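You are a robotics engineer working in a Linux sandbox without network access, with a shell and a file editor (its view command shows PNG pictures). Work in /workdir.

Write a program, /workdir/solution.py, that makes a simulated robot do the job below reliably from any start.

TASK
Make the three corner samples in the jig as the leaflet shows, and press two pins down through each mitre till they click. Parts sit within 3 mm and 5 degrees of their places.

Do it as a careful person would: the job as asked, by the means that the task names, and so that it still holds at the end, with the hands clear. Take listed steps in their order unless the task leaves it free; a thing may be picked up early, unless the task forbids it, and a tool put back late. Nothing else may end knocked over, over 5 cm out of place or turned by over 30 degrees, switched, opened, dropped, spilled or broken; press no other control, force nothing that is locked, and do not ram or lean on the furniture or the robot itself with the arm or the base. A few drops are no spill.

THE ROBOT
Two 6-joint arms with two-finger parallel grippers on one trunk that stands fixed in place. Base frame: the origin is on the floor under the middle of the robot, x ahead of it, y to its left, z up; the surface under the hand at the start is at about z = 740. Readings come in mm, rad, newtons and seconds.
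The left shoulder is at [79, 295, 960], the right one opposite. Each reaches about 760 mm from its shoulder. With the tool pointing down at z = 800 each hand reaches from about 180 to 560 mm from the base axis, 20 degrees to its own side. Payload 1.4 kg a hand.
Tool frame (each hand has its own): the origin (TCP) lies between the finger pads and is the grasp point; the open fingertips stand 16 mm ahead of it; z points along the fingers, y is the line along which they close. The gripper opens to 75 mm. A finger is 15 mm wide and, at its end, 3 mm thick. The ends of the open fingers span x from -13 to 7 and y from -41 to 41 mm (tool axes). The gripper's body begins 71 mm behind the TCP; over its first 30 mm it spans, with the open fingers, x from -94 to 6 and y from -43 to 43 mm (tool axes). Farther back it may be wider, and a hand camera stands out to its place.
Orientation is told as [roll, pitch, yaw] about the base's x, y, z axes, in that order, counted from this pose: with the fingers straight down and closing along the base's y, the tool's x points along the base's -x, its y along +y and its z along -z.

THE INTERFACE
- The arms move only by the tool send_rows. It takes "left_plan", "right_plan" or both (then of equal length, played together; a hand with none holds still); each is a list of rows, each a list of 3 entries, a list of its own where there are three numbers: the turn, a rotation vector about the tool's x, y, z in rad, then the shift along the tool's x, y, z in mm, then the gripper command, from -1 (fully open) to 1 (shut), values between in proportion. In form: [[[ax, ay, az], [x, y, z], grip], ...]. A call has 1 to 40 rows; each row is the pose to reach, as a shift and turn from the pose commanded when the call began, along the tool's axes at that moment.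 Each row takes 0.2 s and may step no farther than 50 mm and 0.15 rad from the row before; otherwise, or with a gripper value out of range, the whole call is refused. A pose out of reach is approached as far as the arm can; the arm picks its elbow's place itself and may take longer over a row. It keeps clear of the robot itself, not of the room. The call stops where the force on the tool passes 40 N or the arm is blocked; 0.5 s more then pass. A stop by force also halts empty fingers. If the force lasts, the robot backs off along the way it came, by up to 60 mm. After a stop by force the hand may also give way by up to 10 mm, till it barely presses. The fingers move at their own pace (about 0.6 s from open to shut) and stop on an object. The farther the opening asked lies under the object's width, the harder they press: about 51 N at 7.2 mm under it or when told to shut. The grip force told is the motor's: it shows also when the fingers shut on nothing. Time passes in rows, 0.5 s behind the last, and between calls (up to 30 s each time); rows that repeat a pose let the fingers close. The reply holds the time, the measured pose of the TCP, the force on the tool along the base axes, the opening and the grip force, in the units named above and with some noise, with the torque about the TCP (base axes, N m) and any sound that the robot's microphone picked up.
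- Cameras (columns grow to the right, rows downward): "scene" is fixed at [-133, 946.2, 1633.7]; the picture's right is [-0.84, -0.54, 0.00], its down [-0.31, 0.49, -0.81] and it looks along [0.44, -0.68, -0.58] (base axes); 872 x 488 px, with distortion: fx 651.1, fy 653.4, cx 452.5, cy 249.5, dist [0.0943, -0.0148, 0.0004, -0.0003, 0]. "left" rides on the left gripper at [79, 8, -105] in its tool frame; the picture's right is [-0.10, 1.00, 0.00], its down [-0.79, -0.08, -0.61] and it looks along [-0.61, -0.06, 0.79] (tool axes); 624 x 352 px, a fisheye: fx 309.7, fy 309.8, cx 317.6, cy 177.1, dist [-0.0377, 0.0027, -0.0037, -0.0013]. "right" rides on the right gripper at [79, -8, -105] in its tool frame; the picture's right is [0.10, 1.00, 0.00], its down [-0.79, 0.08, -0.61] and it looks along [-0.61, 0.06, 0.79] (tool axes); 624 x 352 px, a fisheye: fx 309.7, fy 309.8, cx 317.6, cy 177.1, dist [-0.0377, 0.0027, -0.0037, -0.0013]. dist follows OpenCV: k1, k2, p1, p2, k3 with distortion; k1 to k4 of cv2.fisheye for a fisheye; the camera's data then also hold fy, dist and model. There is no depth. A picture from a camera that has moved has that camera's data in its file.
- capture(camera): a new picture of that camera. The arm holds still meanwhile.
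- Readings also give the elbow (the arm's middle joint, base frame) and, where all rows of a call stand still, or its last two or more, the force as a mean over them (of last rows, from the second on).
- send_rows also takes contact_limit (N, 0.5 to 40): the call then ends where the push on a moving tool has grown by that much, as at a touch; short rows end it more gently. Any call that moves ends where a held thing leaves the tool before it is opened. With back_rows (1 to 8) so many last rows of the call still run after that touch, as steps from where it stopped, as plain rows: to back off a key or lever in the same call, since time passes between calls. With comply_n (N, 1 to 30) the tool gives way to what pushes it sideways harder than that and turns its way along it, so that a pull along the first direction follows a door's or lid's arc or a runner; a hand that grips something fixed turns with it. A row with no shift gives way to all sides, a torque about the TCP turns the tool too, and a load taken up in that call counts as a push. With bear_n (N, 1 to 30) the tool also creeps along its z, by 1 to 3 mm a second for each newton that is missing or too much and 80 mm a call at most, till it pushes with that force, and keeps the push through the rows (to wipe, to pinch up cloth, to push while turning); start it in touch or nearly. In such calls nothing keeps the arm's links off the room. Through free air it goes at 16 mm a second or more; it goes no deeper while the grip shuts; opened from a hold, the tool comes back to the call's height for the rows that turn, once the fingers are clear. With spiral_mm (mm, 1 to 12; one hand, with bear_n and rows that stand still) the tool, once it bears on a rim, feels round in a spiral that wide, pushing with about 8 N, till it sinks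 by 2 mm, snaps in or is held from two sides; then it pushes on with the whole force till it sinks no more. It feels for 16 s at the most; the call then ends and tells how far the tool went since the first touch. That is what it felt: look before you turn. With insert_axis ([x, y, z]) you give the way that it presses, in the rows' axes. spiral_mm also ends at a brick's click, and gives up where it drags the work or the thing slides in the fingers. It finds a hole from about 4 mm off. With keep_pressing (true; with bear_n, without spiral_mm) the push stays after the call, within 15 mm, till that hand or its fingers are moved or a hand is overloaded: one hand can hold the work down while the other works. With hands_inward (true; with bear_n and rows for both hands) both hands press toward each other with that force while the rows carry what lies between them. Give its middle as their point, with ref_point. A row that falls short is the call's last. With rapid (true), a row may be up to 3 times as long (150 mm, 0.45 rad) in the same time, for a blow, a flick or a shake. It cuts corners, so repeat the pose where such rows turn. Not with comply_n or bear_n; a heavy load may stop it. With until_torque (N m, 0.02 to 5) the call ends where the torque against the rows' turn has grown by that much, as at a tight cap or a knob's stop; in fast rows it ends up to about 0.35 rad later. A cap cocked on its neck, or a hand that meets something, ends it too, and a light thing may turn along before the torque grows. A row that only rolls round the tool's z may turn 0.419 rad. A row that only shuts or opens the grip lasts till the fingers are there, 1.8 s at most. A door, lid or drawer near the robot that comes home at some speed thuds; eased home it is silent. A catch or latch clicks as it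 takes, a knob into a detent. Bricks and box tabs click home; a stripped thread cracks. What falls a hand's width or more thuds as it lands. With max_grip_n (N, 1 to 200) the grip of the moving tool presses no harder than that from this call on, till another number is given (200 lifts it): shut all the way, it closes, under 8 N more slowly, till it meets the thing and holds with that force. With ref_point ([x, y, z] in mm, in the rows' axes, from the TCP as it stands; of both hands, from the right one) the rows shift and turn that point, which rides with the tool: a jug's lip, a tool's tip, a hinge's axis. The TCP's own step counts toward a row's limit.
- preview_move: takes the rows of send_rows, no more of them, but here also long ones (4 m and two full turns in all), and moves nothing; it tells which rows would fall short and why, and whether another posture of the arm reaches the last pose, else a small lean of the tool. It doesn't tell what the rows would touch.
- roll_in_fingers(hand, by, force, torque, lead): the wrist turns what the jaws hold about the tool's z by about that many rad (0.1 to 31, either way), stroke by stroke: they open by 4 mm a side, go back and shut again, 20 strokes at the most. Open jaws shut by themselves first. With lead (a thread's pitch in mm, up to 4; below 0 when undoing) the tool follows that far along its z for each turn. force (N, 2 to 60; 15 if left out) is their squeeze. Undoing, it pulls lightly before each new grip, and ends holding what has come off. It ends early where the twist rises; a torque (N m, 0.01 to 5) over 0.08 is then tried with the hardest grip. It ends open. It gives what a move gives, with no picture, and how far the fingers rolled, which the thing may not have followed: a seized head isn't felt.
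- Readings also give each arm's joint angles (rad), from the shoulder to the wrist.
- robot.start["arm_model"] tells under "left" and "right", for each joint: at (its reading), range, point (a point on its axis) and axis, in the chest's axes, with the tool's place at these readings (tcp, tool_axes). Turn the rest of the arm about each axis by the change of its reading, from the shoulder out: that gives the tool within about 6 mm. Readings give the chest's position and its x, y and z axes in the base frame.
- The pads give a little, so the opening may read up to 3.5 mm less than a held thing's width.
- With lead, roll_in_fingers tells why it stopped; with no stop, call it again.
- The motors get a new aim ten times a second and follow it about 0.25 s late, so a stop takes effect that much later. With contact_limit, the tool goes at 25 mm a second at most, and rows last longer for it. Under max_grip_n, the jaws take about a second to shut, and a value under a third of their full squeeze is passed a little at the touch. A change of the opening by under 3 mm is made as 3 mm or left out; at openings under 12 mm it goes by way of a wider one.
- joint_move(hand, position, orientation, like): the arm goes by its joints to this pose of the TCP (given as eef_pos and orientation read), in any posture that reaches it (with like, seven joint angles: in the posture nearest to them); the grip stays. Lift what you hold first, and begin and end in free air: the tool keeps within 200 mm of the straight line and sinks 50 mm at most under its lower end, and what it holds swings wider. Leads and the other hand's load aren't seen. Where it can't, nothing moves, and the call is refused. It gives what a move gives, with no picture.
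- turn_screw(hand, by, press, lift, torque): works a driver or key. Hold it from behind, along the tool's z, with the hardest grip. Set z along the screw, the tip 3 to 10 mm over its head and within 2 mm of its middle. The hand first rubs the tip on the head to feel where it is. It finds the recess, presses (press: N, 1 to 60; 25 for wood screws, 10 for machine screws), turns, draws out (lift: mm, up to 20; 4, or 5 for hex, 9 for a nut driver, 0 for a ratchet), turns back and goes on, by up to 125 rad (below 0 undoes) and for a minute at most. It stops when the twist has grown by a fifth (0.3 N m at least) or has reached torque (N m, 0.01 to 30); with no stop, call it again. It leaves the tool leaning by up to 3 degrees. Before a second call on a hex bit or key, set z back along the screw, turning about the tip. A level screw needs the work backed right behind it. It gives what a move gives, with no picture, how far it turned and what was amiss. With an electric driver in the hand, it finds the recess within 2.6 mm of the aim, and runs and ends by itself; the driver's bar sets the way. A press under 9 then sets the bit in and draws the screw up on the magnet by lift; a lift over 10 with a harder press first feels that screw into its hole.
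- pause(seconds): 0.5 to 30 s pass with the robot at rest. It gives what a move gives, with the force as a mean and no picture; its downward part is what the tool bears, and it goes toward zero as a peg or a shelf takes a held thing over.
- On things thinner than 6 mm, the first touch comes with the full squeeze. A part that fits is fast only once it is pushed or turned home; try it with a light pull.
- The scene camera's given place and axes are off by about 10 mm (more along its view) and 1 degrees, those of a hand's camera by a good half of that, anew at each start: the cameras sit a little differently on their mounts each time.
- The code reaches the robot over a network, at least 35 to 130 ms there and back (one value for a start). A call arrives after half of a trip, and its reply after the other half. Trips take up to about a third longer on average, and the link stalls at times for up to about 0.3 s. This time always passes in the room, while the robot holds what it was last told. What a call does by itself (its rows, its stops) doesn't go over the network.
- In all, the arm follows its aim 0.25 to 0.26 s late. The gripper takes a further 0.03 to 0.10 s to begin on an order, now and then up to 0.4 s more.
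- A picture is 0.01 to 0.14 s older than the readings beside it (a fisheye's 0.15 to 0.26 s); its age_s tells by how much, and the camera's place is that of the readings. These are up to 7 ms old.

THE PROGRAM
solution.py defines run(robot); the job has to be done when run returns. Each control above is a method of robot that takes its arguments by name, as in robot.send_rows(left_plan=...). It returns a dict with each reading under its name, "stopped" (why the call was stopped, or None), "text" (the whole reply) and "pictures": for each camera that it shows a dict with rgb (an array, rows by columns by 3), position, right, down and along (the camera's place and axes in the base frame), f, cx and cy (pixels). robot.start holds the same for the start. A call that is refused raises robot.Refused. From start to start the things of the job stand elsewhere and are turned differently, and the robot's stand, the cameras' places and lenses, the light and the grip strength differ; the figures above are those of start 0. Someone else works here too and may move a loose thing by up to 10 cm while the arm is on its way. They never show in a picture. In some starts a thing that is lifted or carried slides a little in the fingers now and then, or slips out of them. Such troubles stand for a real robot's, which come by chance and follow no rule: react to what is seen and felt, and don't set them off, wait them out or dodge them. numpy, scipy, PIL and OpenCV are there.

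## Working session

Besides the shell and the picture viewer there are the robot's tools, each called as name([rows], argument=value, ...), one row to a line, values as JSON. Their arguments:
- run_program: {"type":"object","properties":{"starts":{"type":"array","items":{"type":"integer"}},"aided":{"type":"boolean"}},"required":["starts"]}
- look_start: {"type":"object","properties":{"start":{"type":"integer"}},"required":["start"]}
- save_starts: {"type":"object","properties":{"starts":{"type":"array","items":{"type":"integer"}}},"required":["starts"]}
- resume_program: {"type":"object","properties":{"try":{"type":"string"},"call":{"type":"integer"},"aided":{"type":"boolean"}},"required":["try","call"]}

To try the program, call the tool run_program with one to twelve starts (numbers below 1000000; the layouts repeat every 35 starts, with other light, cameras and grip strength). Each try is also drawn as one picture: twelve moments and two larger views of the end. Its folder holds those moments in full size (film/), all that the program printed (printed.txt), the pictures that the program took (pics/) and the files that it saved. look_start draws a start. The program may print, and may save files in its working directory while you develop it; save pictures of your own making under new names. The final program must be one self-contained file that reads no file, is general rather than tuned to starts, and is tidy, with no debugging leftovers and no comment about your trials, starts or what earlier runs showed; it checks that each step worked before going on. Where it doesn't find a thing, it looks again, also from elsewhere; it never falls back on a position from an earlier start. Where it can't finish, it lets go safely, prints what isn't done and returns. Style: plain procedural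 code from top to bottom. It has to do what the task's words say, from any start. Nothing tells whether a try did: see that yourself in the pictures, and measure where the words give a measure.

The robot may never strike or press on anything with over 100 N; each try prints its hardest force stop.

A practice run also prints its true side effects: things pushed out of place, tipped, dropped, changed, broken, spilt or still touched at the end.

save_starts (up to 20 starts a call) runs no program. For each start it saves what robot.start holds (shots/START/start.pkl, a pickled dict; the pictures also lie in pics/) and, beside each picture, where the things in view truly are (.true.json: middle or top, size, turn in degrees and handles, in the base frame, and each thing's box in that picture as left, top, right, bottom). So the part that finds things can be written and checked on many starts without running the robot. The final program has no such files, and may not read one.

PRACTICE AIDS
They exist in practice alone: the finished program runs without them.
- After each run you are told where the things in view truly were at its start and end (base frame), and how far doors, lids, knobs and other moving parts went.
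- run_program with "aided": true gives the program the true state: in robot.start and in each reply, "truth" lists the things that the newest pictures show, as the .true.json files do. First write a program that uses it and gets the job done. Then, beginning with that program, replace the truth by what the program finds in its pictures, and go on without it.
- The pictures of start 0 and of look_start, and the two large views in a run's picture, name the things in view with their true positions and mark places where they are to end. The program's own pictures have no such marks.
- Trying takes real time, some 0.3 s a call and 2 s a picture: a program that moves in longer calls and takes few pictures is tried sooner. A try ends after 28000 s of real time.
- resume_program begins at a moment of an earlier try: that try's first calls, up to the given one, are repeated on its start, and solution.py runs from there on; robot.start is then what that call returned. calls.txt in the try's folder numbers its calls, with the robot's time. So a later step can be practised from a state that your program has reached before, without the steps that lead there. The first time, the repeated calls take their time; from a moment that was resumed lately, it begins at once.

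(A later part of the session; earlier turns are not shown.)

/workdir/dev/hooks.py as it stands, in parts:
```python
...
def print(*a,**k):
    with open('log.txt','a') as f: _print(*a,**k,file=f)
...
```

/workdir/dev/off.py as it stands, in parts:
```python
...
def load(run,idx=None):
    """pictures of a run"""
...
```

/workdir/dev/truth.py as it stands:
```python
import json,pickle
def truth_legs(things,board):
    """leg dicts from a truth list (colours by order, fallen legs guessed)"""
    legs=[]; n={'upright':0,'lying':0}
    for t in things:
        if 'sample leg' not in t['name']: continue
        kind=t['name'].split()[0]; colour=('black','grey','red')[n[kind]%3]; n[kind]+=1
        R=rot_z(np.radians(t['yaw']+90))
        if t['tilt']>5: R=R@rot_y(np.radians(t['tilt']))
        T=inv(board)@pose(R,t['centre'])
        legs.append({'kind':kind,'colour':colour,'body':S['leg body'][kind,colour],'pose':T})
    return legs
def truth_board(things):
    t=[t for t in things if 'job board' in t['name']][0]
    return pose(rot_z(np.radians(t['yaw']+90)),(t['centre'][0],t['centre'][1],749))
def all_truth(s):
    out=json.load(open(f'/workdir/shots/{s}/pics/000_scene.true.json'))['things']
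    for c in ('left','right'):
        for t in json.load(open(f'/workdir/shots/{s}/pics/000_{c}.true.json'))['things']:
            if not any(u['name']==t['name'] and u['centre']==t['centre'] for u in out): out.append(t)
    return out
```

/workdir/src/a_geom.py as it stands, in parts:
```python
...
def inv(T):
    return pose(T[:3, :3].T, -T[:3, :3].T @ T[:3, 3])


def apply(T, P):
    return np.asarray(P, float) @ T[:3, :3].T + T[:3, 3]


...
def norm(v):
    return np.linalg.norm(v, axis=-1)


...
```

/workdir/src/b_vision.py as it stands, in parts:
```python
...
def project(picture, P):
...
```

```bash
cd /workdir; cat src/i_loose.py src/j_run.py
```

```text
# ---------------------------------------------------------------- finding a pin that has fallen

ALONG_PIN = np.r_[np.linspace(1, PIN_LENGTH - 2, 12), -5, -3, PIN_LENGTH + 2, PIN_LENGTH + 4]  # on it, then beyond its ends


def shifted(image, step):
    return cv2.warpAffine(image, np.c_[np.eye(2), step], image.shape[1::-1], borderMode=cv2.BORDER_REPLICATE)


def mark_streaks(picture):
    """Adds maps to a located picture: how far the known scene is, and for eight directions how much a thin line
    stands out at each pixel, with how much that tells."""
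    uv = grid(np.arange(0, 352, 2.0), np.arange(0, 624, 2.0))[:, ::-1]
    rays, pins = pixel_rays(picture, uv), [(S['pin body'], shift(top)) for top in S['pins'] if top is not None]
    distance, _, material, normal = cast(seen_from(picture['pose'], world_items() + pins) + picture['own'], rays)
    distance = np.minimum(distance, 2000)
    free = in_frame(picture, uv) & (material != MATERIAL['hand']) & (material != MATERIAL['unknown'])
    free, plain, distance, face = [np.kron(a.reshape(176, 312), np.ones((2, 2))).astype(np.float32) for a in (
        free, material <= MATERIAL['green'], distance, (normal * rays).sum(1) * distance + 1000 * material)]
    edgeless = np.where(cv2.morphologyEx(face, cv2.MORPH_GRADIENT, np.ones((4, 4))) < 0.1, 1, 0.15)
    plain, streaks = cv2.erode(plain, np.ones((5, 5))), []
    for c, s in zip(np.cos(np.arange(8) * np.pi / 8), np.sin(np.arange(8) * np.pi / 8)):
        middle = sum(shifted(picture['soft'], (t * c, t * s)) for t in range(-2, 3)) / 5 + 10
        left, right = shifted(middle, (-3 * s, 3 * c)), shifted(middle, (3 * s, -3 * c))
        share = ((middle - left) * (right - left)).sum(2) / (((right - left) ** 2).sum(2) + 1)
        ground = np.log(np.maximum(left + np.clip(share, -0.1, 1.1)[..., None] * (right - left), 5))
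        change = np.log(middle) - ground
        greyer = -(change * unit(ground - ground.mean(2, keepdims=True))).sum(2)
        streak = np.hypot(np.maximum(greyer, 0), change.mean(2) * (0.1 + 0.4 * plain))
        tells = edgeless / (1 + (norm(np.log(left / right)) / 0.25) ** 2)
        streaks.append(np.dstack([tells * np.tanh(np.maximum(streak - 0.008, 0) / 0.05), tells]))
    picture['distance'] = cv2.erode(distance, np.ones((3, 3))) * cv2.erode(free, np.ones((7, 7)))
    picture['streaks'] = (255 * np.vstack(streaks)).round().astype(np.uint8)


def pin_shows(pictures, heads, shanks):
    """How well the pictures show a pin with each of these heads and directions, from 0 to 1."""
    sums = np.zeros((len(heads), len(ALONG_PIN), 2)) + (0, 75)
    for picture in pictures:
        P = apply(inv(picture['pose']), heads[:, None] + ALONG_PIN[:, None] * shanks[:, None])
        uv = project(picture, P)
        way = uv[:, 11] - uv[:, 0]
        direction = np.round(np.arctan2(way[:, 1], way[:, 0]) * 8 / np.pi) % 8
        weight = in_frame(picture, uv) * (norm(P) < sample(picture['distance'], uv) + 4) * np.minimum(norm(way) / 25, 1.7)[:, None] ** 2
        sums += weight[..., None] * sample(picture['streaks'], uv + direction[:, None, None] * (0, 352))
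    shown = sums[..., 0] / sums[..., 1]
    return shown[:, :12].mean(1) - 0.3 * shown[:, 12:].mean(1)


def fit_pin(pictures, heads, shanks, reach):
    """Breeds a pin's head and direction from these seeds till the pictures show it best."""
    world, random = obstacles(), np.random.default_rng(0)
    near = ((world['high'] > heads[0] - 45) & (world['low'] < heads[0] + 45)).all(1)
    for spread in np.geomspace(reach, 0.2, 14):
        room = depths(world['planes'][near], np.vstack([heads + t * shanks for t in (0, 12, PIN_LENGTH)])).min(1, initial=9).reshape(3, -1)
        misfit = np.minimum(np.abs(room - 1.2), 5).min(0) + np.maximum(0.5 - room, 0).sum(0) + np.minimum(room[[0, 2]] - 2, 5).clip(0).sum(0) / 4
        shows = pin_shows(pictures, heads, shanks) - 0.03 * misfit
        order = np.argsort(-shows)
        best, parents = {'head': heads[order[0]], 'shank': shanks[order[0]], 'shows': shows[order[0]]}, np.resize(order[:20], 400)
        steps = random.normal(size=(2, 400, 3)) * spread * (random.random((400, 3)) < 0.7) * (np.arange(400) >= 20)[:, None]
        ends = heads[parents] + steps[0], heads[parents] + PIN_LENGTH * shanks[parents] + 0.7 * steps.sum(0)
        shanks = unit(ends[1] - ends[0])
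        heads = (ends[0] + ends[1] - PIN_LENGTH * shanks) / 2
    return best


def seek_pin(pictures, place, reach):
    """The likeliest pins in the pictures within reach of a place, the best first."""
    seeds, shanks, random = [], [], np.random.default_rng(0)
    for picture in pictures:
        if 'streaks' not in picture:
            mark_streaks(picture)
        streaks = picture['streaks'][..., 0].reshape(8, 352, 624) / 255
        strength = gaussian_filter(streaks.max(0), 2) * (picture['distance'] > 0)
        v, u = np.nonzero((strength == cv2.dilate(strength, np.ones((5, 5)))) & (strength > 0.1))
        angle, eye = streaks[:, v, u].argmax(0) * np.pi / 8, picture['pose'][:3, 3]
        ray, next_ray = [pixel_rays(picture, np.c_[u + t * np.cos(angle), v + t * np.sin(angle)]) @ picture['pose'][:3, :3].T for t in (0, 1)]
        spots = eye + ray * (picture['distance'][v, u, None] - 1)
        use = np.argsort(-strength[v, u] * (norm((spots - place)[:, :2]) < reach))[:150]
        seeds.append(spots[use])
        shanks.append(unit(np.cross(np.cross(ray, next_ray), UP))[use])
    seeds, shanks = np.repeat(np.vstack(seeds), 24, 0), np.repeat(np.vstack(shanks), 24, 0)
    shanks = unit(shanks + random.normal(size=seeds.shape) * 0.15)
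    heads = seeds + random.normal(size=seeds.shape) * 0.7 - shanks * random.uniform(4, 21, (len(seeds), 1))
    shows, fits = pin_shows(pictures, heads, shanks) - (norm((seeds - place)[:, :2]) > reach), []
    for _ in range(6):
        near = norm(seeds - seeds[shows.argmax()]) < 14
        fits.append(fit_pin(pictures, heads[near], shanks[near], 3))
        shows[near] = -1
    return sorted(fits, key=lambda fit: -fit['shows'])


def head_shows(picture, found):
    """How much wider than its shank a found pin looks, each half mm from 6 mm before its head to 6 mm beyond its tip."""
    view = inv(picture['pose'])
    P = apply(view, found['head'] + np.arange(-6, PIN_LENGTH + 6.1, 0.5)[:, None] * found['shank'])
    across = np.cross(unit(P), view[:3, :3] @ found['shank'])
    uv = project(picture, P[:, None] + np.array([-3.8, -1.5, 1.5, 3.8])[:, None] * unit(across)[:, None])
    logs = np.log(sample(picture['soft'], uv) + 10)
    wide = np.tanh(np.c_[norm(logs[:, 0] - logs[:, 1]), norm(logs[:, 3] - logs[:, 2])] / 0.3)
    bulge = np.sqrt(np.maximum(wide - 0.5 * np.roll(wide, 7, 0) - 0.5 * np.roll(wide, -7, 0), 0).prod(1))
    shown = (in_frame(picture, uv) & (norm(P)[:, None] < sample(picture['distance'], uv) + 6)).all(1)
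    return bulge * shown * norm(across) * (180 / norm(P)) ** 3


def refit_pin(pictures, found, ends):
    """Fits a found pin anew with the latest pictures, and sets its head at that one of these ends where it looks widest."""
    for picture in pictures:
        if 'streaks' not in picture:
            mark_streaks(picture)
    found = fit_pin(pictures, found['head'][None], found['shank'][None], 2)
    along = np.arange(-6, PIN_LENGTH + 6.1, 0.5)
    bulge = gaussian_filter(sum(head_shows(picture, found) for picture in pictures), 1)
    bulge += 0.08 + 1.2 * np.clip(found['shank'][2], -0.06, 0.06) * np.sign(along - PIN_LENGTH / 2)  # the head's end lies higher
    bulge *= sum(np.exp(-0.5 * ((along - end) / 2.5) ** 2) for end in ends)
    way = np.sign(PIN_LENGTH / 2 - along[bulge.argmax()])
    note('   refit', DEV['n'], '%.2f' % found['shows'], found['head'], found['shank'], along[bulge.argmax()], '%.2f %.2f' % (bulge[:37].max(), bulge[37:].max()), loose_truth(found))
    head = found['head'] + (along[bulge.argmax()] - 0.5 * way) * found['shank']
    return dict(found, head=head, shank=way * found['shank'], sure=abs(bulge[:37].max() - bulge[37:].max()) > 0.17)


def near_viewpoints(hand, place):
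    """Postures from which the hand has a near and free view of a place: joint angles, and the camera's poses."""
    mount, world, views = S[hand]['mount'], obstacles(), []
    for yaw, pitch, distance in grid(np.arange(-2, 2.1, 0.4), np.arange(-0.5, 0.6, 0.25), [175, 215, 260]):
        T = tool_pose(place, yaw, pitch) @ shift(-mount[:3, 3] - distance * unit(16 * UP - mount[:3, 3]))
        q, ray = joints_for(hand, T), apply(inv(T @ mount), place)
        if q is not None and posture_cost(q) < 1.5 and clearance(world, hand_solids(T, 75), 15) == 15:
            if cast(seen_from(T @ mount, world_items()), unit(ray)[None])[0][0] > distance - 3 and arm_clearance(world, hand, q) > 0:
                views.append((q, T @ mount))
    return [np.array(part) for part in zip(*views)] or viewpoints(hand)


def find_pin(hand, place):
    """Looks for a fallen pin, first round the place where it was lost. Gives it with the pictures of it, or None."""
    pictures, spots = [], grid(np.arange(-200, 201, 20.0), np.arange(-440, 441, 20.0), [8.0])
    spots[(np.abs(spots[:, :2] - (JIG_X, 0)) < (15, 180)).all(1), 2] = SAMPLE_TOP
    for reach in (45, 70, 100, 100, 150, 220, 400, 400):
        for _ in range(2 if pictures else 3):
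            look_for(spots[norm((spots - place)[:, :2]) < reach], 220, pictures)
        found = seek_pin(pictures, place, reach + 25)[0]
        note('  seek', reach, DEV['n'], '%.2f' % found['shows'], found['head'], found['shank'], loose_truth(found))
        if found['shows'] > 0.3:
            middle = found['head'] + PIN_LENGTH / 2 * found['shank']
            views = {hand: near_viewpoints(hand, middle)}
            for _ in range(2):
                look_for(middle[None], 170, pictures, views)
            found = refit_pin(pictures, found, (0.5, PIN_LENGTH - 0.5))
            if found['shows'] > 0.66 or found['shows'] > 0.5 and found['sure']:
                return dict(found, pictures=pictures[-4:])
    return None


# ---------------------------------------------------------------- taking up a pin that has fallen

STRIP_X, STRIP_HALF, STRIP_TOP = -59.7, 12.1, 11.6


def grip_spot(found, along):
    """The point of a found pin's axis so far from its head, at the height that it has on what it lies on."""
    spot = found['head'] + along * found['shank']
    room = cast(seen_from(shift(spot + 4 * UP), world_items()), -UP[None])[0][0] - 4
    return spot + (2 - 0.055 * along - room) * UP * (room < 4.5 and abs(found['shank'][2]) < 0.25)


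def pin_grip_choices(hand, found, head_cost):
    """The tool's turns for a grip on a fallen pin, each with how far from the head it grips and its pitch, the best first."""
    choices, skews = [], [0, -0.15, 0.15, -0.3, 0.3, -0.6, 0.6, -0.9, 0.9]
    for half, skew, pitch, roll in grid([0, np.pi], skews, np.arange(-0.4, 0.9, 0.1), [0, -0.13, 0.13]):
        R = rot_z(np.arctan2(*found['shank'][1::-1]) + half + skew) @ rot_x(roll) @ rot_y(-pitch) @ DOWN
        x, y, z = found['shank'] @ R
        q = inverse(hand, S[hand]['stand'] @ pose(R, found['head']) @ shift(-14 * UP))
        cost = 4 * pitch ** 2 + 100 * roll ** 2 + posture_cost(q)
        lean = abs(np.arctan2(x, z) - 0.33) - 0.47  # what the arm can't take off the pin's lean
        if joint_margins(q).min() > 0 and abs(y) < 0.32 and lean < 1.46:
            choices.append((cost + head_cost + 15 * y ** 2 + 25 * max(lean - 0.9, 0) ** 2, 0.5, pitch, R))
        if joint_margins(q).min() > -0.1:
            choices += [(cost + 2 + 3 * y ** 2 + along / 10, along, pitch, R) for along in (9, 13, 17)]
    return [choice[1:] for choice in sorted(choices, key=lambda choice: choice[0])]


def fits(hand, world, T, opening):
    return clearance(world, hand_solids(T, opening), 1) > 0.2 and joints_for(hand, T) is not None


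def open_place(hand, world, R, pad, shank, y):
    """The tool's pose for laying a pin that it holds by the shank into the open, along the strip if it can. Or None."""
    way = unit(np.cross(R[:, 1], UP) * (np.cross(R[:, 1], UP) @ shank))
    turns = np.arange(-3, 3.1, 0.25)
    ways = np.array([rot_z(turn) @ way for turn in turns])
    for turn in turns[np.argsort(0.1 * np.abs(turns) - np.abs(ways[:, 1]) - ways @ (0.2, 0.3 * SIDE[hand], 0))]:
        T = pose(rot_z(turn) @ R, (CORRIDOR_X, np.clip(y, -200, 200), 4)) @ shift(-pad)
        if fits(hand, world, T, 13) and fits(hand, world, shift(20 * UP) @ T, 13):
            return T
    return None


def plan_pin_grip(hand, found, head_cost):
    """How to grip a fallen pin by its head or else, to move it into the open, by its shank. None if neither can be done."""
    world = obstacles()
    for along, pitch, R in pin_grip_choices(hand, found, head_cost):
        spot, pad = grip_spot(found, along), np.array([0.3 + np.clip(13 * pitch, -3.3, 3.6 if along < 1 else 4.6), 0, 12])
        fingers = hand_solids(pose(R, spot + 0.2 * UP) @ shift(-pad), 4)[:2]
        pad[2] += np.clip(-clearance(world, fingers, 0.5) / -R[2, 2], 0, 2.9 if along < 1 else 3.4)
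        for opening, aside in ((11, 0), (11, -2), (11, 2), (7, -1), (7, 1))[:3 if along < 1 else 5]:
            opening += 14 * (found['shank'] @ R)[1] ** 2
            T = pose(R, spot) @ shift(-pad - (0, aside, 0))
            if all(fits(hand, world, shift(height * UP) @ T, opening + 1) for height in (0.9 + 4 * abs(R[2, 1]), 25)):
                place = open_place(hand, world, R, pad, found['shank'], spot[1]) if along > 1 else T
                if place is not None:
                    return {'turn': R, 'pad': pad + (0, aside, 0), 'along': along, 'opening': opening, 'open place': place}
    return None


def grip_fallen_pin(hand, found, grip):
    """Shuts the fingers slowly on a fallen pin with their tips on the ground, and lifts it. Gives it in the tool's frame."""
    R, pad, S[hand]['opening'] = grip['turn'], grip['pad'], grip['opening']
    move_to(hand, pose(R, grip_spot(found, grip['along']) + 25 * UP) @ shift(-pad))
    found.update(refit_pin(found['pictures'] + [look(hand)], found, (0.5,)))
    spot = grip_spot(found, grip['along'])
    slide_to(hand, pose(R, spot + 7 * UP) @ shift(-pad))
    height = aim_over(hand, pad, R, lambda picture: spot) or apply(tool_now(hand), pad)[2] - spot[2]
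    dip(hand, pad, height + (5 if pad[2] > 12.5 else 0))
    if grip['opening'] > 10:
        set_gap(hand, 7.0)
    tool = look(hand, True)['tool']
    note('   down', DEV['n'], apply(tool, pad) - spot, pad, S[hand]['gap'], S[hand]['force'], loose_truth(found))
    for force in (7, 200):
        set_gap(hand, 0.0, max_grip_n=force)
    head, shank = apply(inv(tool), spot) * (1, 0, 1), found['shank'] @ tool[:3, :3]
    note('   shut', S[hand]['gap'], S['reply'][hand + '_finger_force'], head, shank)
    ease(hand)
    slide_to(hand, shift(20 * UP) @ tool_now(hand), 5)
    return {'head': head, 'tip': head + PIN_LENGTH * shank}


def leaning_pose(pin, foot, lean, pitch, length=PIN_LENGTH):
    """The pose of a pitched tool whose pin leans away from the robot over a foot."""
    head = foot + (length * np.sin(lean), 0, max(PIN_LENGTH * np.cos(lean), 4.5))
    return tool_pose(head, 0, pitch) @ shift(-pin['head'])


def plan_swing(hand, pin, foot, lie, pitch):
    """The pin's first lean and the tool's first and last pitch for standing it up over a foot, or None."""
    world, pitches, side = obstacles(), grid(np.arange(-0.4, 0.85, 0.1), np.arange(0, 0.95, 0.1)), np.sign(lie - pitch)
    for first, last in pitches[np.argsort(np.abs(lie - pitches[:, 0]) + 2 * np.abs(pitch - pitches[:, 1]))]:
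        lean = side * max(side * (lie - first), 1.05)  # the board flattens a steeper pin, so that its tip is sure to be low
        tools = [leaning_pose(pin, foot, *state) for state in ((lean, first, 29), (lean, first), (0.5 * side, first), (0, last))]
        tools.append(shift((-30 * max(side, 0), 0, 30)) @ tools[2])  # where the arm aims to push
        if all(fits(hand, world, shift(-1.3 * UP) @ T, 3) for T in tools):
            return lean, first, last
    return None


def stand_pin(hand, pin, y, pitch):
    """Turns a pin between the pads till it hangs straight down from a tool of about that pitch.

    Its tip is set against the strip's side, and its head is pushed up over the tip, step by step. Tells whether it did.
    """
    lie = np.arctan2(*(pin['tip'] - pin['head'])[::2])
    side = np.sign(lie - pitch)
    foot = np.array([STRIP_X + side * (STRIP_HALF + 0.6), y, 2.0])
    plan = abs(lie - pitch) > 0.15 and plan_swing(hand, pin, foot, lie, pitch)
    if not plan:
        return False
    (lean, now, last), push, went = plan, 0.0, True
    move_to(hand, shift(20 * UP) @ leaning_pose(pin, foot, lean, now, 29))
    look(hand)
    slide_to(hand, leaning_pose(pin, foot, lean, now, 29), 5)
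    settle(hand, leaning_pose(pin, foot, lean, now, 26), pin['head'], (1.5, 1, 0.03), 4)
    note('   swing', DEV['n'], 'lie %.2f first %.2f last %.2f' % (lie, now, last), loose_truth(None, tool_now(hand), pin))
    for step in range(16):
        before, goal = lean, side * max(side * lean - 0.22 * (step > 0), 0)
        now += np.clip(last - now, -0.2, 0.2) * (abs(lean) < 0.6 or not went)
        force = np.array([-np.clip(3.5 * np.sin(goal) + side * push, -8, 8), 0, 0])
        went = follow(hand, [joints_toward(hand, leaning_pose(pin, foot, goal, now))] * 2, leading(hand, pin['head'], force))
        tool = look(hand, True)['tool']
        away = np.clip(side * (apply(tool, pin['head'])[0] - foot[0]) / (PIN_LENGTH - 0.7), -1, 1)
        lean = side * min(np.arcsin(away), side * before + 0.08, 1.45)
        note('    lean %.2f pitch %.2f' % (lean, now), force[0].round(1), apply(tool, pin['head']) - foot, S[hand]['force'], S[hand]['gap'], loose_truth(None, tool, pin)[:30])
        if side * lean < 0.1 and abs(last - now) < 0.01 or not holds_pin(hand):
            break
        push = push + 1 if step and side * (before - lean) < 0.06 and side * lean > 0.1 else 0.6 * push
    across = (pin['tip'] - pin['head'])[1] / 2
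    lean *= 1.8 if side * lean < 0 else 1  # past upright it turns about the strip's edge
    way = np.array([-np.sin(lean), 0, -np.cos(lean)]) @ tool[:3, :3] * (1, 0, 1)
    pin['tip'] = pin['head'] + (0, across, 0) + np.sqrt(PIN_LENGTH ** 2 - across ** 2) * unit(way)
    note('   swung', DEV['n'], loose_truth(None, tool, pin))
    ease(hand)
    slide_to(hand, shift((4 * side, 0, 20)) @ tool_now(hand), 5)
    return True


def recover_pin(hand, place, y, pitch):
    """Finds a pin that was lost over a place and takes it up by its head. Gives it in the tool's frame, or None."""
    moved = missed = False
    for _ in range(8):
        found = find_pin(hand, place)
        grip = found and plan_pin_grip(hand, found, -5 if moved else 6 * (missed or not found['sure']))
        note('  fallen', found and (found['head'], found['shank']), grip and (grip['along'], grip['pad'], grip['turn'][:, 2], grip['turn'][:, 1]))
        if grip is None:
            return None
        park(OTHER[hand])
        pin, moved = grip_fallen_pin(hand, found, grip), grip['along'] > 1
        if moved:
            move_to(hand, shift(20 * UP) @ grip['open place'])
            look(hand)
            slide_to(hand, grip['open place'], 5)
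            set_gap(hand, 12.0)
            slide_to(hand, shift(20 * UP) @ tool_now(hand))
        elif holds_pin(hand):
            stand_pin(hand, pin, y, pitch)
            if holds_pin(hand):
                doubt_pin(pin, 1.5, 1.5, 4)
                return pin
        place, missed = apply(tool_at(hand, S[hand]['shut at']), HEAD_IN_HAND), not moved
    return None


def retake_pin(hand, name, y, yaw, pitch):
    """Takes up the pin that the hand has just lost, be it in its hole or fallen. Gives it in the tool's frame, or None."""
    place = apply(tool_at(hand, S[hand]['shut at']), HEAD_IN_HAND)
    note('  PIN LOST', place, extra())
    pin = norm(place - S['holes'][name] - 15 * UP) < 20 and take_pin(hand, S['holes'][name] + 16 * UP, yaw, pitch, (0,))
    if pin:
        doubt_pin(pin, 1.5, 2, 3)
    return pin or recover_pin(hand, place, y, pitch)


def ready_pin(hand, pin, name, y, pick_yaw, yaw, pitch):
    """Measures the held pin; if it has shifted in the fingers, it is stood up as needed and its tip is felt.
    Gives the tool's turn for setting it in its hole, or None if it is held too badly for that."""
    for attempt in range(5):
        seen = inspect_pin(hand, pin, y, pick_yaw)
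        if not holds_pin(hand) or pin['shifted'] and not seen:
            return None
        R = upright_turn(hand, pin, name, yaw, pitch)
        lean = np.arccos(min((R @ unit(pin['head'] - pin['tip']))[2], 1))
        note('   ready', seen, pin['shifted'], pin['head'], pin['tip'], 'lean %.2f room %.1f' % (lean, head_room(pin, R)), held_truth(pin))
        if lean > 0.17 and attempt < 3 and stand_pin(hand, pin, y, pitch):
            doubt_pin(pin, 1.5, 1.5, 4)
        elif lean > 0.35 or head_room(pin, R) > 12:
            return None
        elif pin['shifted']:
            feel_tip(hand, pin, name, R)
        else:
            return R
    return None


def set_pin(k, name):
    """Brings a pin from the strip through a hole. Tells whether it clicked home."""
    plan = plan_pin(k, name)
    note('pin', name, plan and (plan[0], np.round(plan[1:], 2)), 't %.0f' % S['reply']['clock'], DEV.update(hole=name) or '')
    if plan is None:
        return False
    hand, pitch, pick_yaw, yaw = plan
    park(OTHER[hand])
    y, S['drift'], deadline = PIN_PLACES[k][1], rot_z(yaw) @ (0.45, 0, 0), S['reply']['clock'] + PIN_PATIENCE
    pin, S['pins'][k], S['clicked'] = take_pin(hand, S['pins'][k], pick_yaw, pitch, (0, 1, 2)), None, False
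    for aside in PIN_SEARCH:
        pin = pin if pin and holds_pin(hand) else retake_pin(hand, name, y, yaw, pitch)
        if not pin:
            return False
        R = ready_pin(hand, pin, name, y, pick_yaw, yaw, pitch)
        if R is None and holds_pin(hand):
            lay_down_pin(hand, pin, y, pick_yaw, pitch)
        height = None if R is None else enter_hole(hand, pin, name, R, rot_z(yaw) @ (*aside, 0))
        if height is not None and drive_pin(hand, name, height + 1, yaw, pitch):
            return True
        if S['reply']['clock'] > deadline:
            break
    if holds_pin(hand):
        lay_down_pin(hand, pin, y, pick_yaw, pitch)
    return False


# ---------------------------------------------------------------- the job

def station_legs(colour):
    return [leg for leg in S['legs'] if leg['colour'] == colour]


def do_job():
    """The leaflet's steps: the uprights, the lying legs, the outer pins and the inner pins."""
    survey()
    if S['board'][0, 3] > 555:
        draw_board_near()
    for kind in LEG_AXES:
        for colour in 2 * LEG_COLOURS:
            upright, lying = station_legs(colour)
            leg = upright if kind == 'upright' else lying
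            if not leg['seated'] and (leg is upright or upright['seated']):
                seat_leg(leg)
    from_left = sorted(S['holes'], key=lambda name: -S['holes'][name][1])
    for name in S['holes']:
        if all(leg['seated'] for leg in station_legs(name[0])) and set_pin(from_left.index(name), name):
            S['pinned'].append(name)


def let_go(hand):
    """Sets down on the board what the hand still holds."""
    if S[hand]['holds']:
        put(hand, {})
    elif holds_pin(hand):
        lay_down_pin(hand, {'head': HEAD_IN_HAND, 'tip': HEAD_IN_HAND + PIN_LENGTH * UP}, 60 * SIDE[hand], 0, 0.2)


def run(robot):
    begin(robot)
    try:
        do_job()
    except (robot.Refused, ArithmeticError, LookupError, TypeError, ValueError) as error:
        note(__import__('traceback').format_exc())
        print(f'The job was broken off: {error!r}')
    for hand in HANDS:
        let_go(hand)
        park(hand)
    undone = [f"the {leg['colour']} {leg['kind']} leg is not in the jig" for leg in S['legs'] if not leg['seated']]
    undone += [f"the {colour} sample's {('outer', 'inner')[k]} pin is not home" for colour, k in S['holes']
               if (colour, k) not in S['pinned']]
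    print('Not done: ' + '; '.join(undone) + '.' if undone else 'All three samples are made and pinned.')
```

```bash
cd /workdir; grep -n -E "^    tip " runs/050_start456/log.txt | head -40; cat pv | head -20; cat t140.py; ls runs/050_start456 | head -5; ls runs/050_start456/pics | head -3; ls runs/050_start456/pics | wc -l
```

```text
104:    tip 83 [-1.42 -0.09] 56
133:    tip 115 [-13.5  -8.5] 0
135:    tip 116 [-5.74 -1.03] 18
146:    tip 123 [-13.5  -8.5] 0
148:    tip 124 [-10.51  -0.39] 14
150:    tip 125 [ 5.4  -0.72] 53
181:    tip 158 [-0.83 -0.79] 53
208:    tip 185 [-13.75  -1.7 ] 30
216:    tip 190 [-9.7  -1.73] 9
218:    tip 191 [ 3.23 -1.57] 28
226:    tip 200 [-12.96  -8.75] 0
228:    tip 201 [-2.08  8.64] 36
238:    tip 208 [-13.25  -4.75] -0
240:    tip 209 [-3.66  8.75] 28
253:    tip 220 [-13.75   1.27] 40
261:    tip 225 [-7.74 -1.57] 82
269:    tip 234 [ 8.17 -8.75] 3
271:    tip 235 [8.82 8.75] 3
280:    tip 241 [-11.24   0.39] 69
289:    tip 249 [6.21 8.75] 3
291:    tip 250 [6.29 8.75] 2
336:    tip 301 [-13.75  -0.41] 23
344:    tip 306 [-13.75  -1.41] 48
352:    tip 311 [-13.75  -1.29] 47
360:    tip 316 [-8.69 -0.57] 30
368:    tip 327 [-13.5  -8.5] -0
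370:    tip 328 [-10.84   8.75] 74
398:    tip 356 [-10.2   -1.57] 18
406:    tip 366 [-8.42 -1.08] 24
415:    tip 372 [-7.24 -0.65] 25
421:    tip 378 [-3.64 -5.  ] 15
423:    tip 379 [-2.89 -5.22] 30
455:    tip 413 [-13.09   1.15] 21
463:    tip 418 [-8.74  1.78] 56
471:    tip 423 [-12.62   1.36] 46
479:    tip 428 [-5.21  2.3 ] 66
#!/bin/bash
# pv run_start pinNo [filter] : a pin's log
awk -v k=$2 '/^pin/{n++} n==k' runs/$1/log.txt | sed -E 's/ +/ /g; s/\[ /[/g; s/ \]/]/g; s/([0-9]\.[0-9])[0-9]+/\1/g; s/^ //' | grep -v "^hole${3:+\|$3}" | awk '/^sink/{s=$0; next} {if(s)print s; s=""; print}' | cut -c1-${W:-120}
exec(open('dev/off.py').read())
run=sys.argv[1]; idx=list(map(int,sys.argv[2].split(',')))
pics=load(run,idx); ims=[]
th=[t for f in sorted(glob.glob(f'runs/{run}/c0[01]*.pkl')) for t in pickle.load(open(f,'rb'))['truth'] or []]; B=inv(truth_board(th))
for p in pics:
    d=p['d']
    for l,(k,c,T) in zip(S['legs'],d['legs']): l['pose']=T
    s='%d %s s%.2f due %d loc %d q2 %.2f tool %s'%(p['n'],d['hand'][0],p['fit']['score'],p['fit']['due'],p['located'],d['q'][2],p['tool'][:3,3].round(1))
    items=world_items()
    if d['holds']:
        H=p['tool']@d['grasp']; ts=[apply(B,t['centre']) for t in d['truth'] if d['holds'][0] in t['name']]; c=min(ts,key=lambda c:norm(c-H[:3,3]))
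        s+=' held est-true %s'%(H[:3,3]-c).round(1); items=items+[(S['leg body'][d['holds']],H)]
    print(s)
    p['own']=p['own'][:len(hand_items(EYE,20))]
    ims.append(draw(p,items,1))
ims+=[ims[0]*0]*(len(ims)%2)
cv2.imwrite('tmp/o.png',np.vstack([np.hstack(ims[k:k+2]) for k in range(0,len(ims),2)][:3]))
S.pkl
c001.pkl
c002.pkl
c003.pkl
c004.pkl
000_left.json
000_left.png
000_right.json
898
```

```bash
cd /workdir; cat dev/off.py; cat build.py; cat exp/e25.py; ls dev
```

```text
import os
os.environ['OMP_NUM_THREADS']=os.environ['OPENBLAS_NUM_THREADS']='1'
import glob,sys,time,pickle,json
exec(compile(''.join(open(f).read() for f in sorted(glob.glob('/workdir/src/*.py'))),'src','exec')); exec(open('/workdir/dev/truth.py').read())
np.set_printoptions(precision=2,suppress=True,linewidth=200); cv2.setNumThreads(1)
class Fake:
    def __init__(s,n): s.start=pickle.load(open(f'/workdir/shots/{n}/start.pkl','rb'))
def load(run,idx=None):
    """pictures of a run"""
    if 'board body' not in S: build_models()
    S.update(jig=EYE,pins=list(PIN_PLACES),leaflet=shift((215,0,0)),failed=[]); pics=[]
    for f in sorted(glob.glob(f'/workdir/runs/{run}/c[0-9]*.pkl')):
        if idx is not None and int(f[-7:-4]) not in idx: continue
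        d=pickle.load(open(f,'rb')); p=prepared(d['pic']); p['own']=seen_from(d['mount'],hand_items(EYE,d['gap'])); p['tag']=d['tag']; p['n']=int(f[-7:-4]); p['d']=d
        if d['holds']: p['own']+=seen_from(d['mount'],[(S['leg body'][d['holds']],d['grasp'])])
        pics.append(p); S['board']=d['board']
    S['legs']=[{'kind':k,'colour':c,'body':S['leg body'][k,c],'pose':None} for k in LEG_AXES for c in LEG_COLOURS]
    return pics
def layout_truth(s):
    th=all_truth(s%35); return truth_legs(th,truth_board(th)),[t for t in th if 'sample leg' in t['name']]
def draw(p,items,scale=1,colour=(0,255,0)):
    im=cv2.resize((255*(p['rgb'][:,:,::-1]/255.)**0.75).astype(np.uint8),None,fx=scale,fy=scale,interpolation=cv2.INTER_CUBIC)
    its=seen_from(p['pose'],items)
    for b,T in its:
        P=apply(T,b['points']); ok=cast(its+p['own'],unit(P))[0]>norm(P)-0.7
        for u,v in (project(p,P[ok])+0.5)*scale-0.5: cv2.circle(im,(int(round(u)),int(round(v))),0,colour,-1)
    return im
def run_truth(run):
    th=pickle.load(open(f'/workdir/runs/{run}/truth.pkl','rb')); return truth_legs(th,truth_board(th)),[t for t in th if 'sample leg' in t['name']]
DEV=dict(n=0); note=lambda *a,**k: None
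def extra(): return ''
def mm(x): return np.round(x*[1,1,1,1e3,1e3,1e3],1)

def held_truth(*a): return ''
import sys,glob
# build.py [experiment.py]  -> solution.py
parts=sorted(glob.glob('/workdir/src/*.py')); s=''.join(open(f).read() for f in parts)
if len(sys.argv)>1:
    s="import os\nos.environ['OMP_NUM_THREADS']=os.environ['OPENBLAS_NUM_THREADS']='1'\n"+s+'\n'+open('/workdir/dev/hooks.py').read()+'\n'+open(sys.argv[1]).read()
else:
    s=''.join(l for l in s.splitlines(True) if not l.lstrip().startswith('note('))
open('/workdir/solution.py','w').write(s); compile(s,'solution.py','exec')
_run=run
def run(robot):
    start_dev(robot); t=time.time()
    try: _run(robot)
    except TimeoutError: _print('TIME CAP')
    except Exception:
        import traceback; _print('CRASH',traceback.format_exc()[-500:])
    finally:
        save_state(); save_sends(); _print('seated',[int(l['seated']) for l in S['legs']],'pinned',len(S['pinned']),'t %.0f'%S['reply']['clock'],'pics',DEV['n'],'cpu %.0f real %.0f'%(time.process_time(),time.time()-t))
        if 'broken off' in open('log.txt').read(): _print('BROKEN OFF')
DEV['cap']=2300
__pycache__
ex.py
fpar.json
hooks.py
kin.py
lint.py
mdl.py
mounts.pkl
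off.py
par.json
sim2d.py
sub.py
truth.py
views.pkl
vis.py
```

```bash
cd /workdir; cat > t141.py <<'E'
exec(open('dev/off.py').read())
run=sys.argv[1]; idx=list(map(int,sys.argv[2].split(',')))
pics=load(run,idx); ims=[]
th=[t for f in sorted(glob.glob(f'runs/{run}/c0[01]*.pkl')) for t in pickle.load(open(f,'rb'))['truth'] or []]; B=inv(truth_board(th))
for p in pics:
    d=p['d']; view=inv(d['mount'])
    c=project(p,apply(view,np.array([8,0,28.])))
    u,v=int(c[0]),int(c[1])
    im=(255*(p['rgb'][:,:,::-1]/255.)**0.8).astype(np.uint8)
    z=6; h=36
    crop=cv2.resize(im[v-h:v+h,u-24:u+24],None,fx=z,fy=z,interpolation=cv2.INTER_CUBIC)
    ts=[t for t in d['truth'] or [] if 'pin' in t['name']]
    if ts:
        t=min(ts,key=lambda t:norm(apply(inv(p['tool'])@B,t['centre'])-(5,0,22)))
        P=apply(inv(p['tool'])@B,t['centre']); print(p['n'],P.round(1),{k:t[k] for k in t if k not in('name','box')})
        a=(project(p,apply(view,P))-(u-24,v-h)+0.5)*z
        cv2.circle(crop,(int(a[0])+25,int(a[1])),3,(0,0,255),-1)
    cv2.putText(crop,str(p['n']),(5,20),0,0.6,(0,255,255),2)
    ims.append(crop)
cv2.imwrite('tmp/o.png',np.hstack(ims))
E
python t141.py 050_start456 115,116,185,220,306
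```

```text
115 [ 6.6 -0.  22.8] {'centre': [328.0, 65.0, 795.0], 'size': [4.0, 4.0, 25.0], 'yaw': -91.0, 'tilt': 20, 'foot_top_z': [782.0, 807.0]}
116 [ 6.7 -0.1 23.1] {'centre': [333.0, 32.0, 799.0], 'size': [4.0, 4.0, 25.0], 'yaw': -93.0, 'tilt': 28, 'foot_top_z': [787.0, 811.0]}
185 [ 8.1  0.5 22.2] {'centre': [327.0, 27.0, 795.0], 'size': [4.0, 4.0, 25.0], 'yaw': -92.0, 'tilt': 20, 'foot_top_z': [782.0, 807.0]}
220 [12.5  0.4 17.6] {'centre': [328.0, 25.0, 799.0], 'size': [4.0, 4.0, 25.0], 'yaw': -100.0, 'tilt': 53, 'foot_top_z': [789.0, 809.0]}
306 [14.2  0.1 19.6] {'centre': [326.0, 29.0, 801.0], 'size': [4.0, 4.0, 25.0], 'yaw': 52.0, 'tilt': 55, 'foot_top_z': [792.0, 810.0]}
```

View /workdir/tmp/o.png

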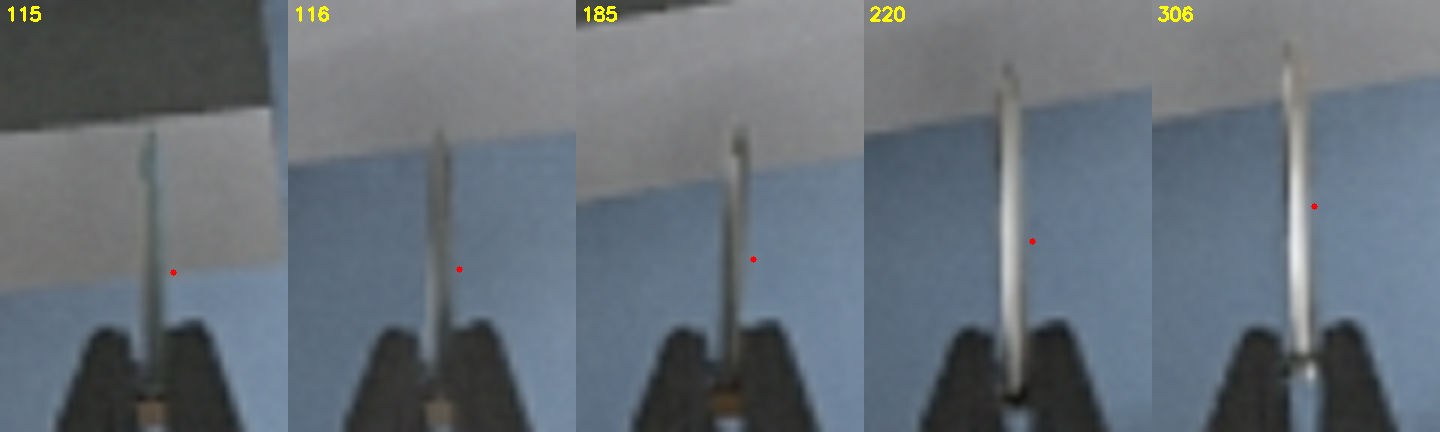

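```bash
cd /workdir; ./lg 050_start486 170 | awk '/^pin/{exit} {print}' | grep -v -E "^ (leg|odd|gap) " | head -130
```

```text
 found 1 14 missing []
upright red t 82 left n2 c17.0 w30 skew6.4 from [-125. 482. 14.] [-0.24 0.05 -0.97] to [-102. 174. 20.] [0.1 -0.03 -0.99] rest
 open | true [-180 271 -53] y161 t90 
 rests 19 0.60 140 [-0.5 0.5 -0.2 -8.5 4.7 -0.2]
upright red t 144 right n1 c6.6 w30 skew0.0 from [-136. 187. 19.] [0.61 -0.21 -0.77] to [50. -90. 110.] [0.77 0. -0.64] seat0.6
 foot [1.9 2.27 42.52] [-0.2 -0.9 2.6] | true [0 2 43] y0 t2 
 foot [-1.07 -0.87 34.79] [0.6 1. -0.2] | true [-2 0 36] y0 t1 
 open | true [-1 0 0] y0 t0 
 sits 27 [0.48 0.2 0.19 0.21 0.18 0.18 0.16 0.09 0.15] [1 0 0 0 0 0 0 0 0] [0.2 -0.2 -0.4 -1. 8.7 1.1] | true [-1 0 0] y0 t0 
upright grey t 201 left n3 c20.2 w30 skew5.0 from [191. 324. 13.] [0.6 -0.33 -0.73] to [-107. 43. 21.] [-0.2 -0.64 -0.74] rest
 open | true [-185 -35 -53] y68 t90 
 rests 32 0.61 123 [-4.1 1.6 -1.6 2.6 -6.1 -74.2]
upright grey t 250 right n2 c11.2 w30 skew0.0 from [-131. -14. 20.] [0.24 0.6 -0.77] to [-115. 51. 67.] [-0.38 0.66 -0.64] rest
 STOP right stopped in row 4 (right hand): the held thing left the tool; the commanded pose is now the measured one stopped in row 4 (right hand): the held thing left the
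 LOST 0.0 stopped in row 4 (right hand): the held thing left the tool; the commanded pose is now the measured one
 found 1 38 missing []
upright grey t 317 right n2 c11.1 w30 skew0.0 from [-138. -18. 18.] [0.33 0.69 -0.64] to [-120. -171. 68.] [-0. -0.64 -0.77] rest
 STOP right stopped in row 4 (right hand): the held thing left the tool; the commanded pose is now the measured one stopped in row 4 (right hand): the held thing left the
 LOST 0.0 stopped in row 4 (right hand): the held thing left the tool; the commanded pose is now the measured one
 found 1 44 missing []
upright grey t 390 right n2 c11.1 w30 skew0.0 from [-141. -22. 18.] [0.34 0.69 -0.64] to [-120. -171. 68.] [-0. -0.64 -0.77] rest
 open | true [-180 -215 -12] y90 t0 
 rests 49 0.62 92 [0.5 0.5 -1.5 -3.7 3.1 1.2]
upright grey t 447 right n1 c5.6 w30 skew0.0 from [-119. -184. 69.] [-0. 0.64 -0.77] to [56. 35. 111.] [0.64 0. -0.77] seat0.6
 foot [1.75 1.14 45.32] [-3. 0.1 7.1] | true [1 1 44] y-1 t5 
 foot [1.53 0.91 45.3 ] [-2.5 0.3 5.2] | true [1 1 44] y0 t5 
 foot [1.69 0.75 45.5 ] [-1.3 -1.1 2.9] | true [1 1 44] y0 t5 
 foot [2.15 -0.65 45.74] [-2.1 -2.5 1. ] | true [2 0 44] y-1 t5 
 foot [2.19 1.32 45.01] [-1.8 -1.4 3.3] | true [2 2 44] y-1 t6 
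 foot [2.3 0.86 45.02] [-0.6 -0.7 2.9] | true [0 0 44] y-2 t6 
 foot [1.44 0.48 44.64] [-1.7 -0.7 2.5] | true [0 0 44] y-2 t6 
 foot [1.57 0.34 44.75] [-0.9 -0.2 2.8] | true [0 0 44] y-2 t6 
 foot [1.8 -0.3 44.73] [-2. -0.8 3.1] | true [0 0 44] y-2 t6 
 foot [3.87 0.54 45.27] [0.3 0.3 2.6] | true [2 0 44] y-2 t7 
 foot [-2.24 0.27 42.79] [-2.7 -1. 7.9] | true [-5 0 42] y-2 t8 
 foot [-3.92 -0.52 40.25] [-2.3 -0.5 1.8] | true [-7 0 39] y-2 t7 
 foot [-3.82 -0.54 39.97] [-0.6 0.3 2.2] | true [-7 0 39] y-1 t7 
 foot [-4.09 -0.21 39.19] [-0.8 -0.1 3.1] | true [-6 0 38] y-1 t7 
 open | true [0 0 0] y0 t0 
 sits 63 [0.36 0.29 0.13 0.12 0.14 0.13 0.14 0.08 0.14] [1 0 0 0 0 0 0 0 0] [0.1 -0.2 -0. -3.6 1.7 1.5] | true [0 0 0] y0 t0 
upright black t 545 left n1 c5.3 w30 skew0.0 from [-158. 128. 70.] [0.5 0.01 -0.87] to [53. 160. 112.] [0.5 0. -0.87] seat0.6
 foot [0.15 0.18 34.9 ] [-1.1 0.3 0.7] | true [-1 0 35] y0 t1 
 open | true [0 0 0] y0 t0 
 sits 71 [0.44 0.24 0.21 0.2 0.2 0.17 0.16 0.12 0.16] [1 0 0 0 0 0 0 0 0] [0.3 0.2 -0.2 -2.2 -4.8 2.4] | true [0 0 0] y0 t0 
lying red t 592 right n3 c34.8 w30 skew9.1 from [43. -370. 25.] [0.31 -0.03 -0.95] to [-104. -148. 25.] [-0. 0.01 -1. ] rest
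 open | true [-183 7 -88] y29 t90 
 rests 76 0.63 113 [-4.1 1.2 -3.4 4.8 5.1 -15.6]
lying red t 637 left n2 c22.6 w30 skew0.0 from [-132. -103. 18.] [0.37 -0.67 -0.64] to [-115. 68. 68.] [-0.32 -0.56 -0.77] rest
 STOP left stopped in row 29 (left hand): the held thing left the tool; the commanded pose is now the measured one stopped in row 29 (left hand): the held thing left the 
 LOST 0.0 heard: thud, thud
 found 1 83 missing [('lying', 'red')]
 found 1 85 missing [('lying', 'red')]
 found 0.7 87 missing [('lying', 'red')]
 found 0.5 91 missing [('lying', 'red')]
 found 0.2 95 missing [('lying', 'red')]
 found 0 99 missing [('lying', 'red')]
 found 0 103 missing [('lying', 'red')]
lying red t 1093 None
lying grey t 1093 right n1 c6.1 w18 skew0.0 from [-123. -249. 35.] [-0.28 -0.2 -0.94] to [56. -4. 122.] [0.13 0.34 -0.93] seat1.7
 STOP right stopped in row 4 (right hand): the held thing left the tool; the commanded pose is now the measured one stopped in row 4 (right hand): the held thing left the
 LOST 0.0 stopped in row 4 (right hand): the held thing left the tool; the commanded pose is now the measured one
 found 1 112 missing [('lying', 'red')]
 found 1 114 missing [('lying', 'red')]
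 found 0.7 116 missing [('lying', 'red')]
 found 0.5 120 missing [('lying', 'red')]
 found 0.2 123 missing []
lying grey t 1353 right n2 c23.3 w30 skew0.0 from [-146. -234. 18.] [0.62 0.45 -0.64] to [-125. 8. 53.] [0.32 -0.56 -0.77] rest
 open | true [-179 -1 -47] y262 t90 
 rests 128 0.40 111 [0.7 -1.2 -1.8 6.7 -13.4 7.1]
lying grey t 1413 left n1 c18.8 w18 skew0.0 from [-135. -10. 87.] [0.66 0.39 -0.64] to [54. 37. 121.] [0.19 -0.64 -0.74] seat9.5
 other destination
 other destination
 down tilt 17 lift 6.8 [0.64 1.46 1.89] [-0.1 1.3 1.4] | true [-1 0 9] y0 t18 
 open | true [-1 0 4] y0 t39 
 sits 137 [0.21 0.13 0.16 0.58 0.11 0.13] [1 0 0 0 0 0] [-0.6 -0.3 -0.2 -4.4 -16.4 4.2] | true [-1 0 4] y0 t39 
lying grey t 1490 right n1 c8.3 w18 skew0.0 from [47. 23. 115.] [0.48 0.65 -0.58] to [56. 23. 121.] [0.11 0.64 -0.76] seat1.7
 down tilt 8 lift 5.6 [2.32 2. 2.09] [0.1 0. 1.9] | true [0 1 9] y0 t9 
 down tilt 8 lift 5.6 [-0.18 0.39 -0.35] [0.9 1. 1.8] | true [-2 0 7] y0 t9 
 open | true [0 0 0] y0 t0 
 sits 144 [0.56 0.2 0.14 0.07 0.15 0.24] [1 0 0 0 0 0] [0.4 -0.1 -0.3 5.2 -18.8 1.3] | true [0 0 0] y0 t0 
lying black t 1531 right n2 c10.2 w18 skew0.0 from [99. -396. 27.] [0.48 -0.14 -0.87] to [-124. 166. 27.] [0.14 0.48 -0.87] rest
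 open | true [-180 55 -82] y163 t0 
 rests 149 0.56 141 [-0.3 0.2 0.1 28.6 52.8 -6.6]
lying black t 1566 left n1 c6.2 w18 skew0.0 from [-128. 157. 35.] [0.1 0.33 -0.94] to [56. 149. 122.] [0.13 -0.34 -0.93] seat1.7
 down tilt 8 lift 5.6 [-0.12 0.39 2.99] [-1.5 1.5 0.3] | true [-2 1 8] y1 t9 
 down tilt 8 lift 5.6 [-0.14 0.91 2.64] [-1.6 1.1 1.4] | true [-2 1 8] y1 t8 
 down tilt 8 lift 5.6 [-0.36 0.24 2.58] [2. 0.1 2.8] | true [-2 2 8] y1 t8 
 open | true [0 0 0] y0 t0 
 sits 156 [0.46 0.12 0.07 0.21 0.55 0.39] [1 0 0 0 0 0] [0.3 0.1 0.2 2.5 16. 1.5] | true [0 0 0] y0 t0 
lying black t 1640 left n2 c12.6 w18 skew2.7 from [60. 153. 110.] [0.04 -0.93 -0.37] to [-127. 229. 78.] [0.18 0.31 -0.93] rest
 open | true [-170 134 -47] y263 t90 
 rests 161 0.04 52 [0.8 -0.4 0.7 -8.9 -1.5 -8.4]
 found 1 165 missing []
lying black t 1724 left n1 c6.8 w18 skew0.0 from [-120. 244. 87.] [0.43 0.64 -0.64] to [57. 162. 119.] [0.07 -0.64 -0.76] seat1.2
 down tilt 6 lift 3.8 [-0.06 1.24 -0.53] [-1. 0.4 0.9] | true [-1 -1 5] y0 t6 
 open | true [0 -1 0] y0 t0 
 sits 172 [0.44 0.05 0.06 0.11 0.36 0.2 ] [1 0 0 0 0 0] [0.2 -0.3 -0.1 0.4 10.9 2.8] | true [0 -1 0] y0 t0 
lying red t 1791 None
```

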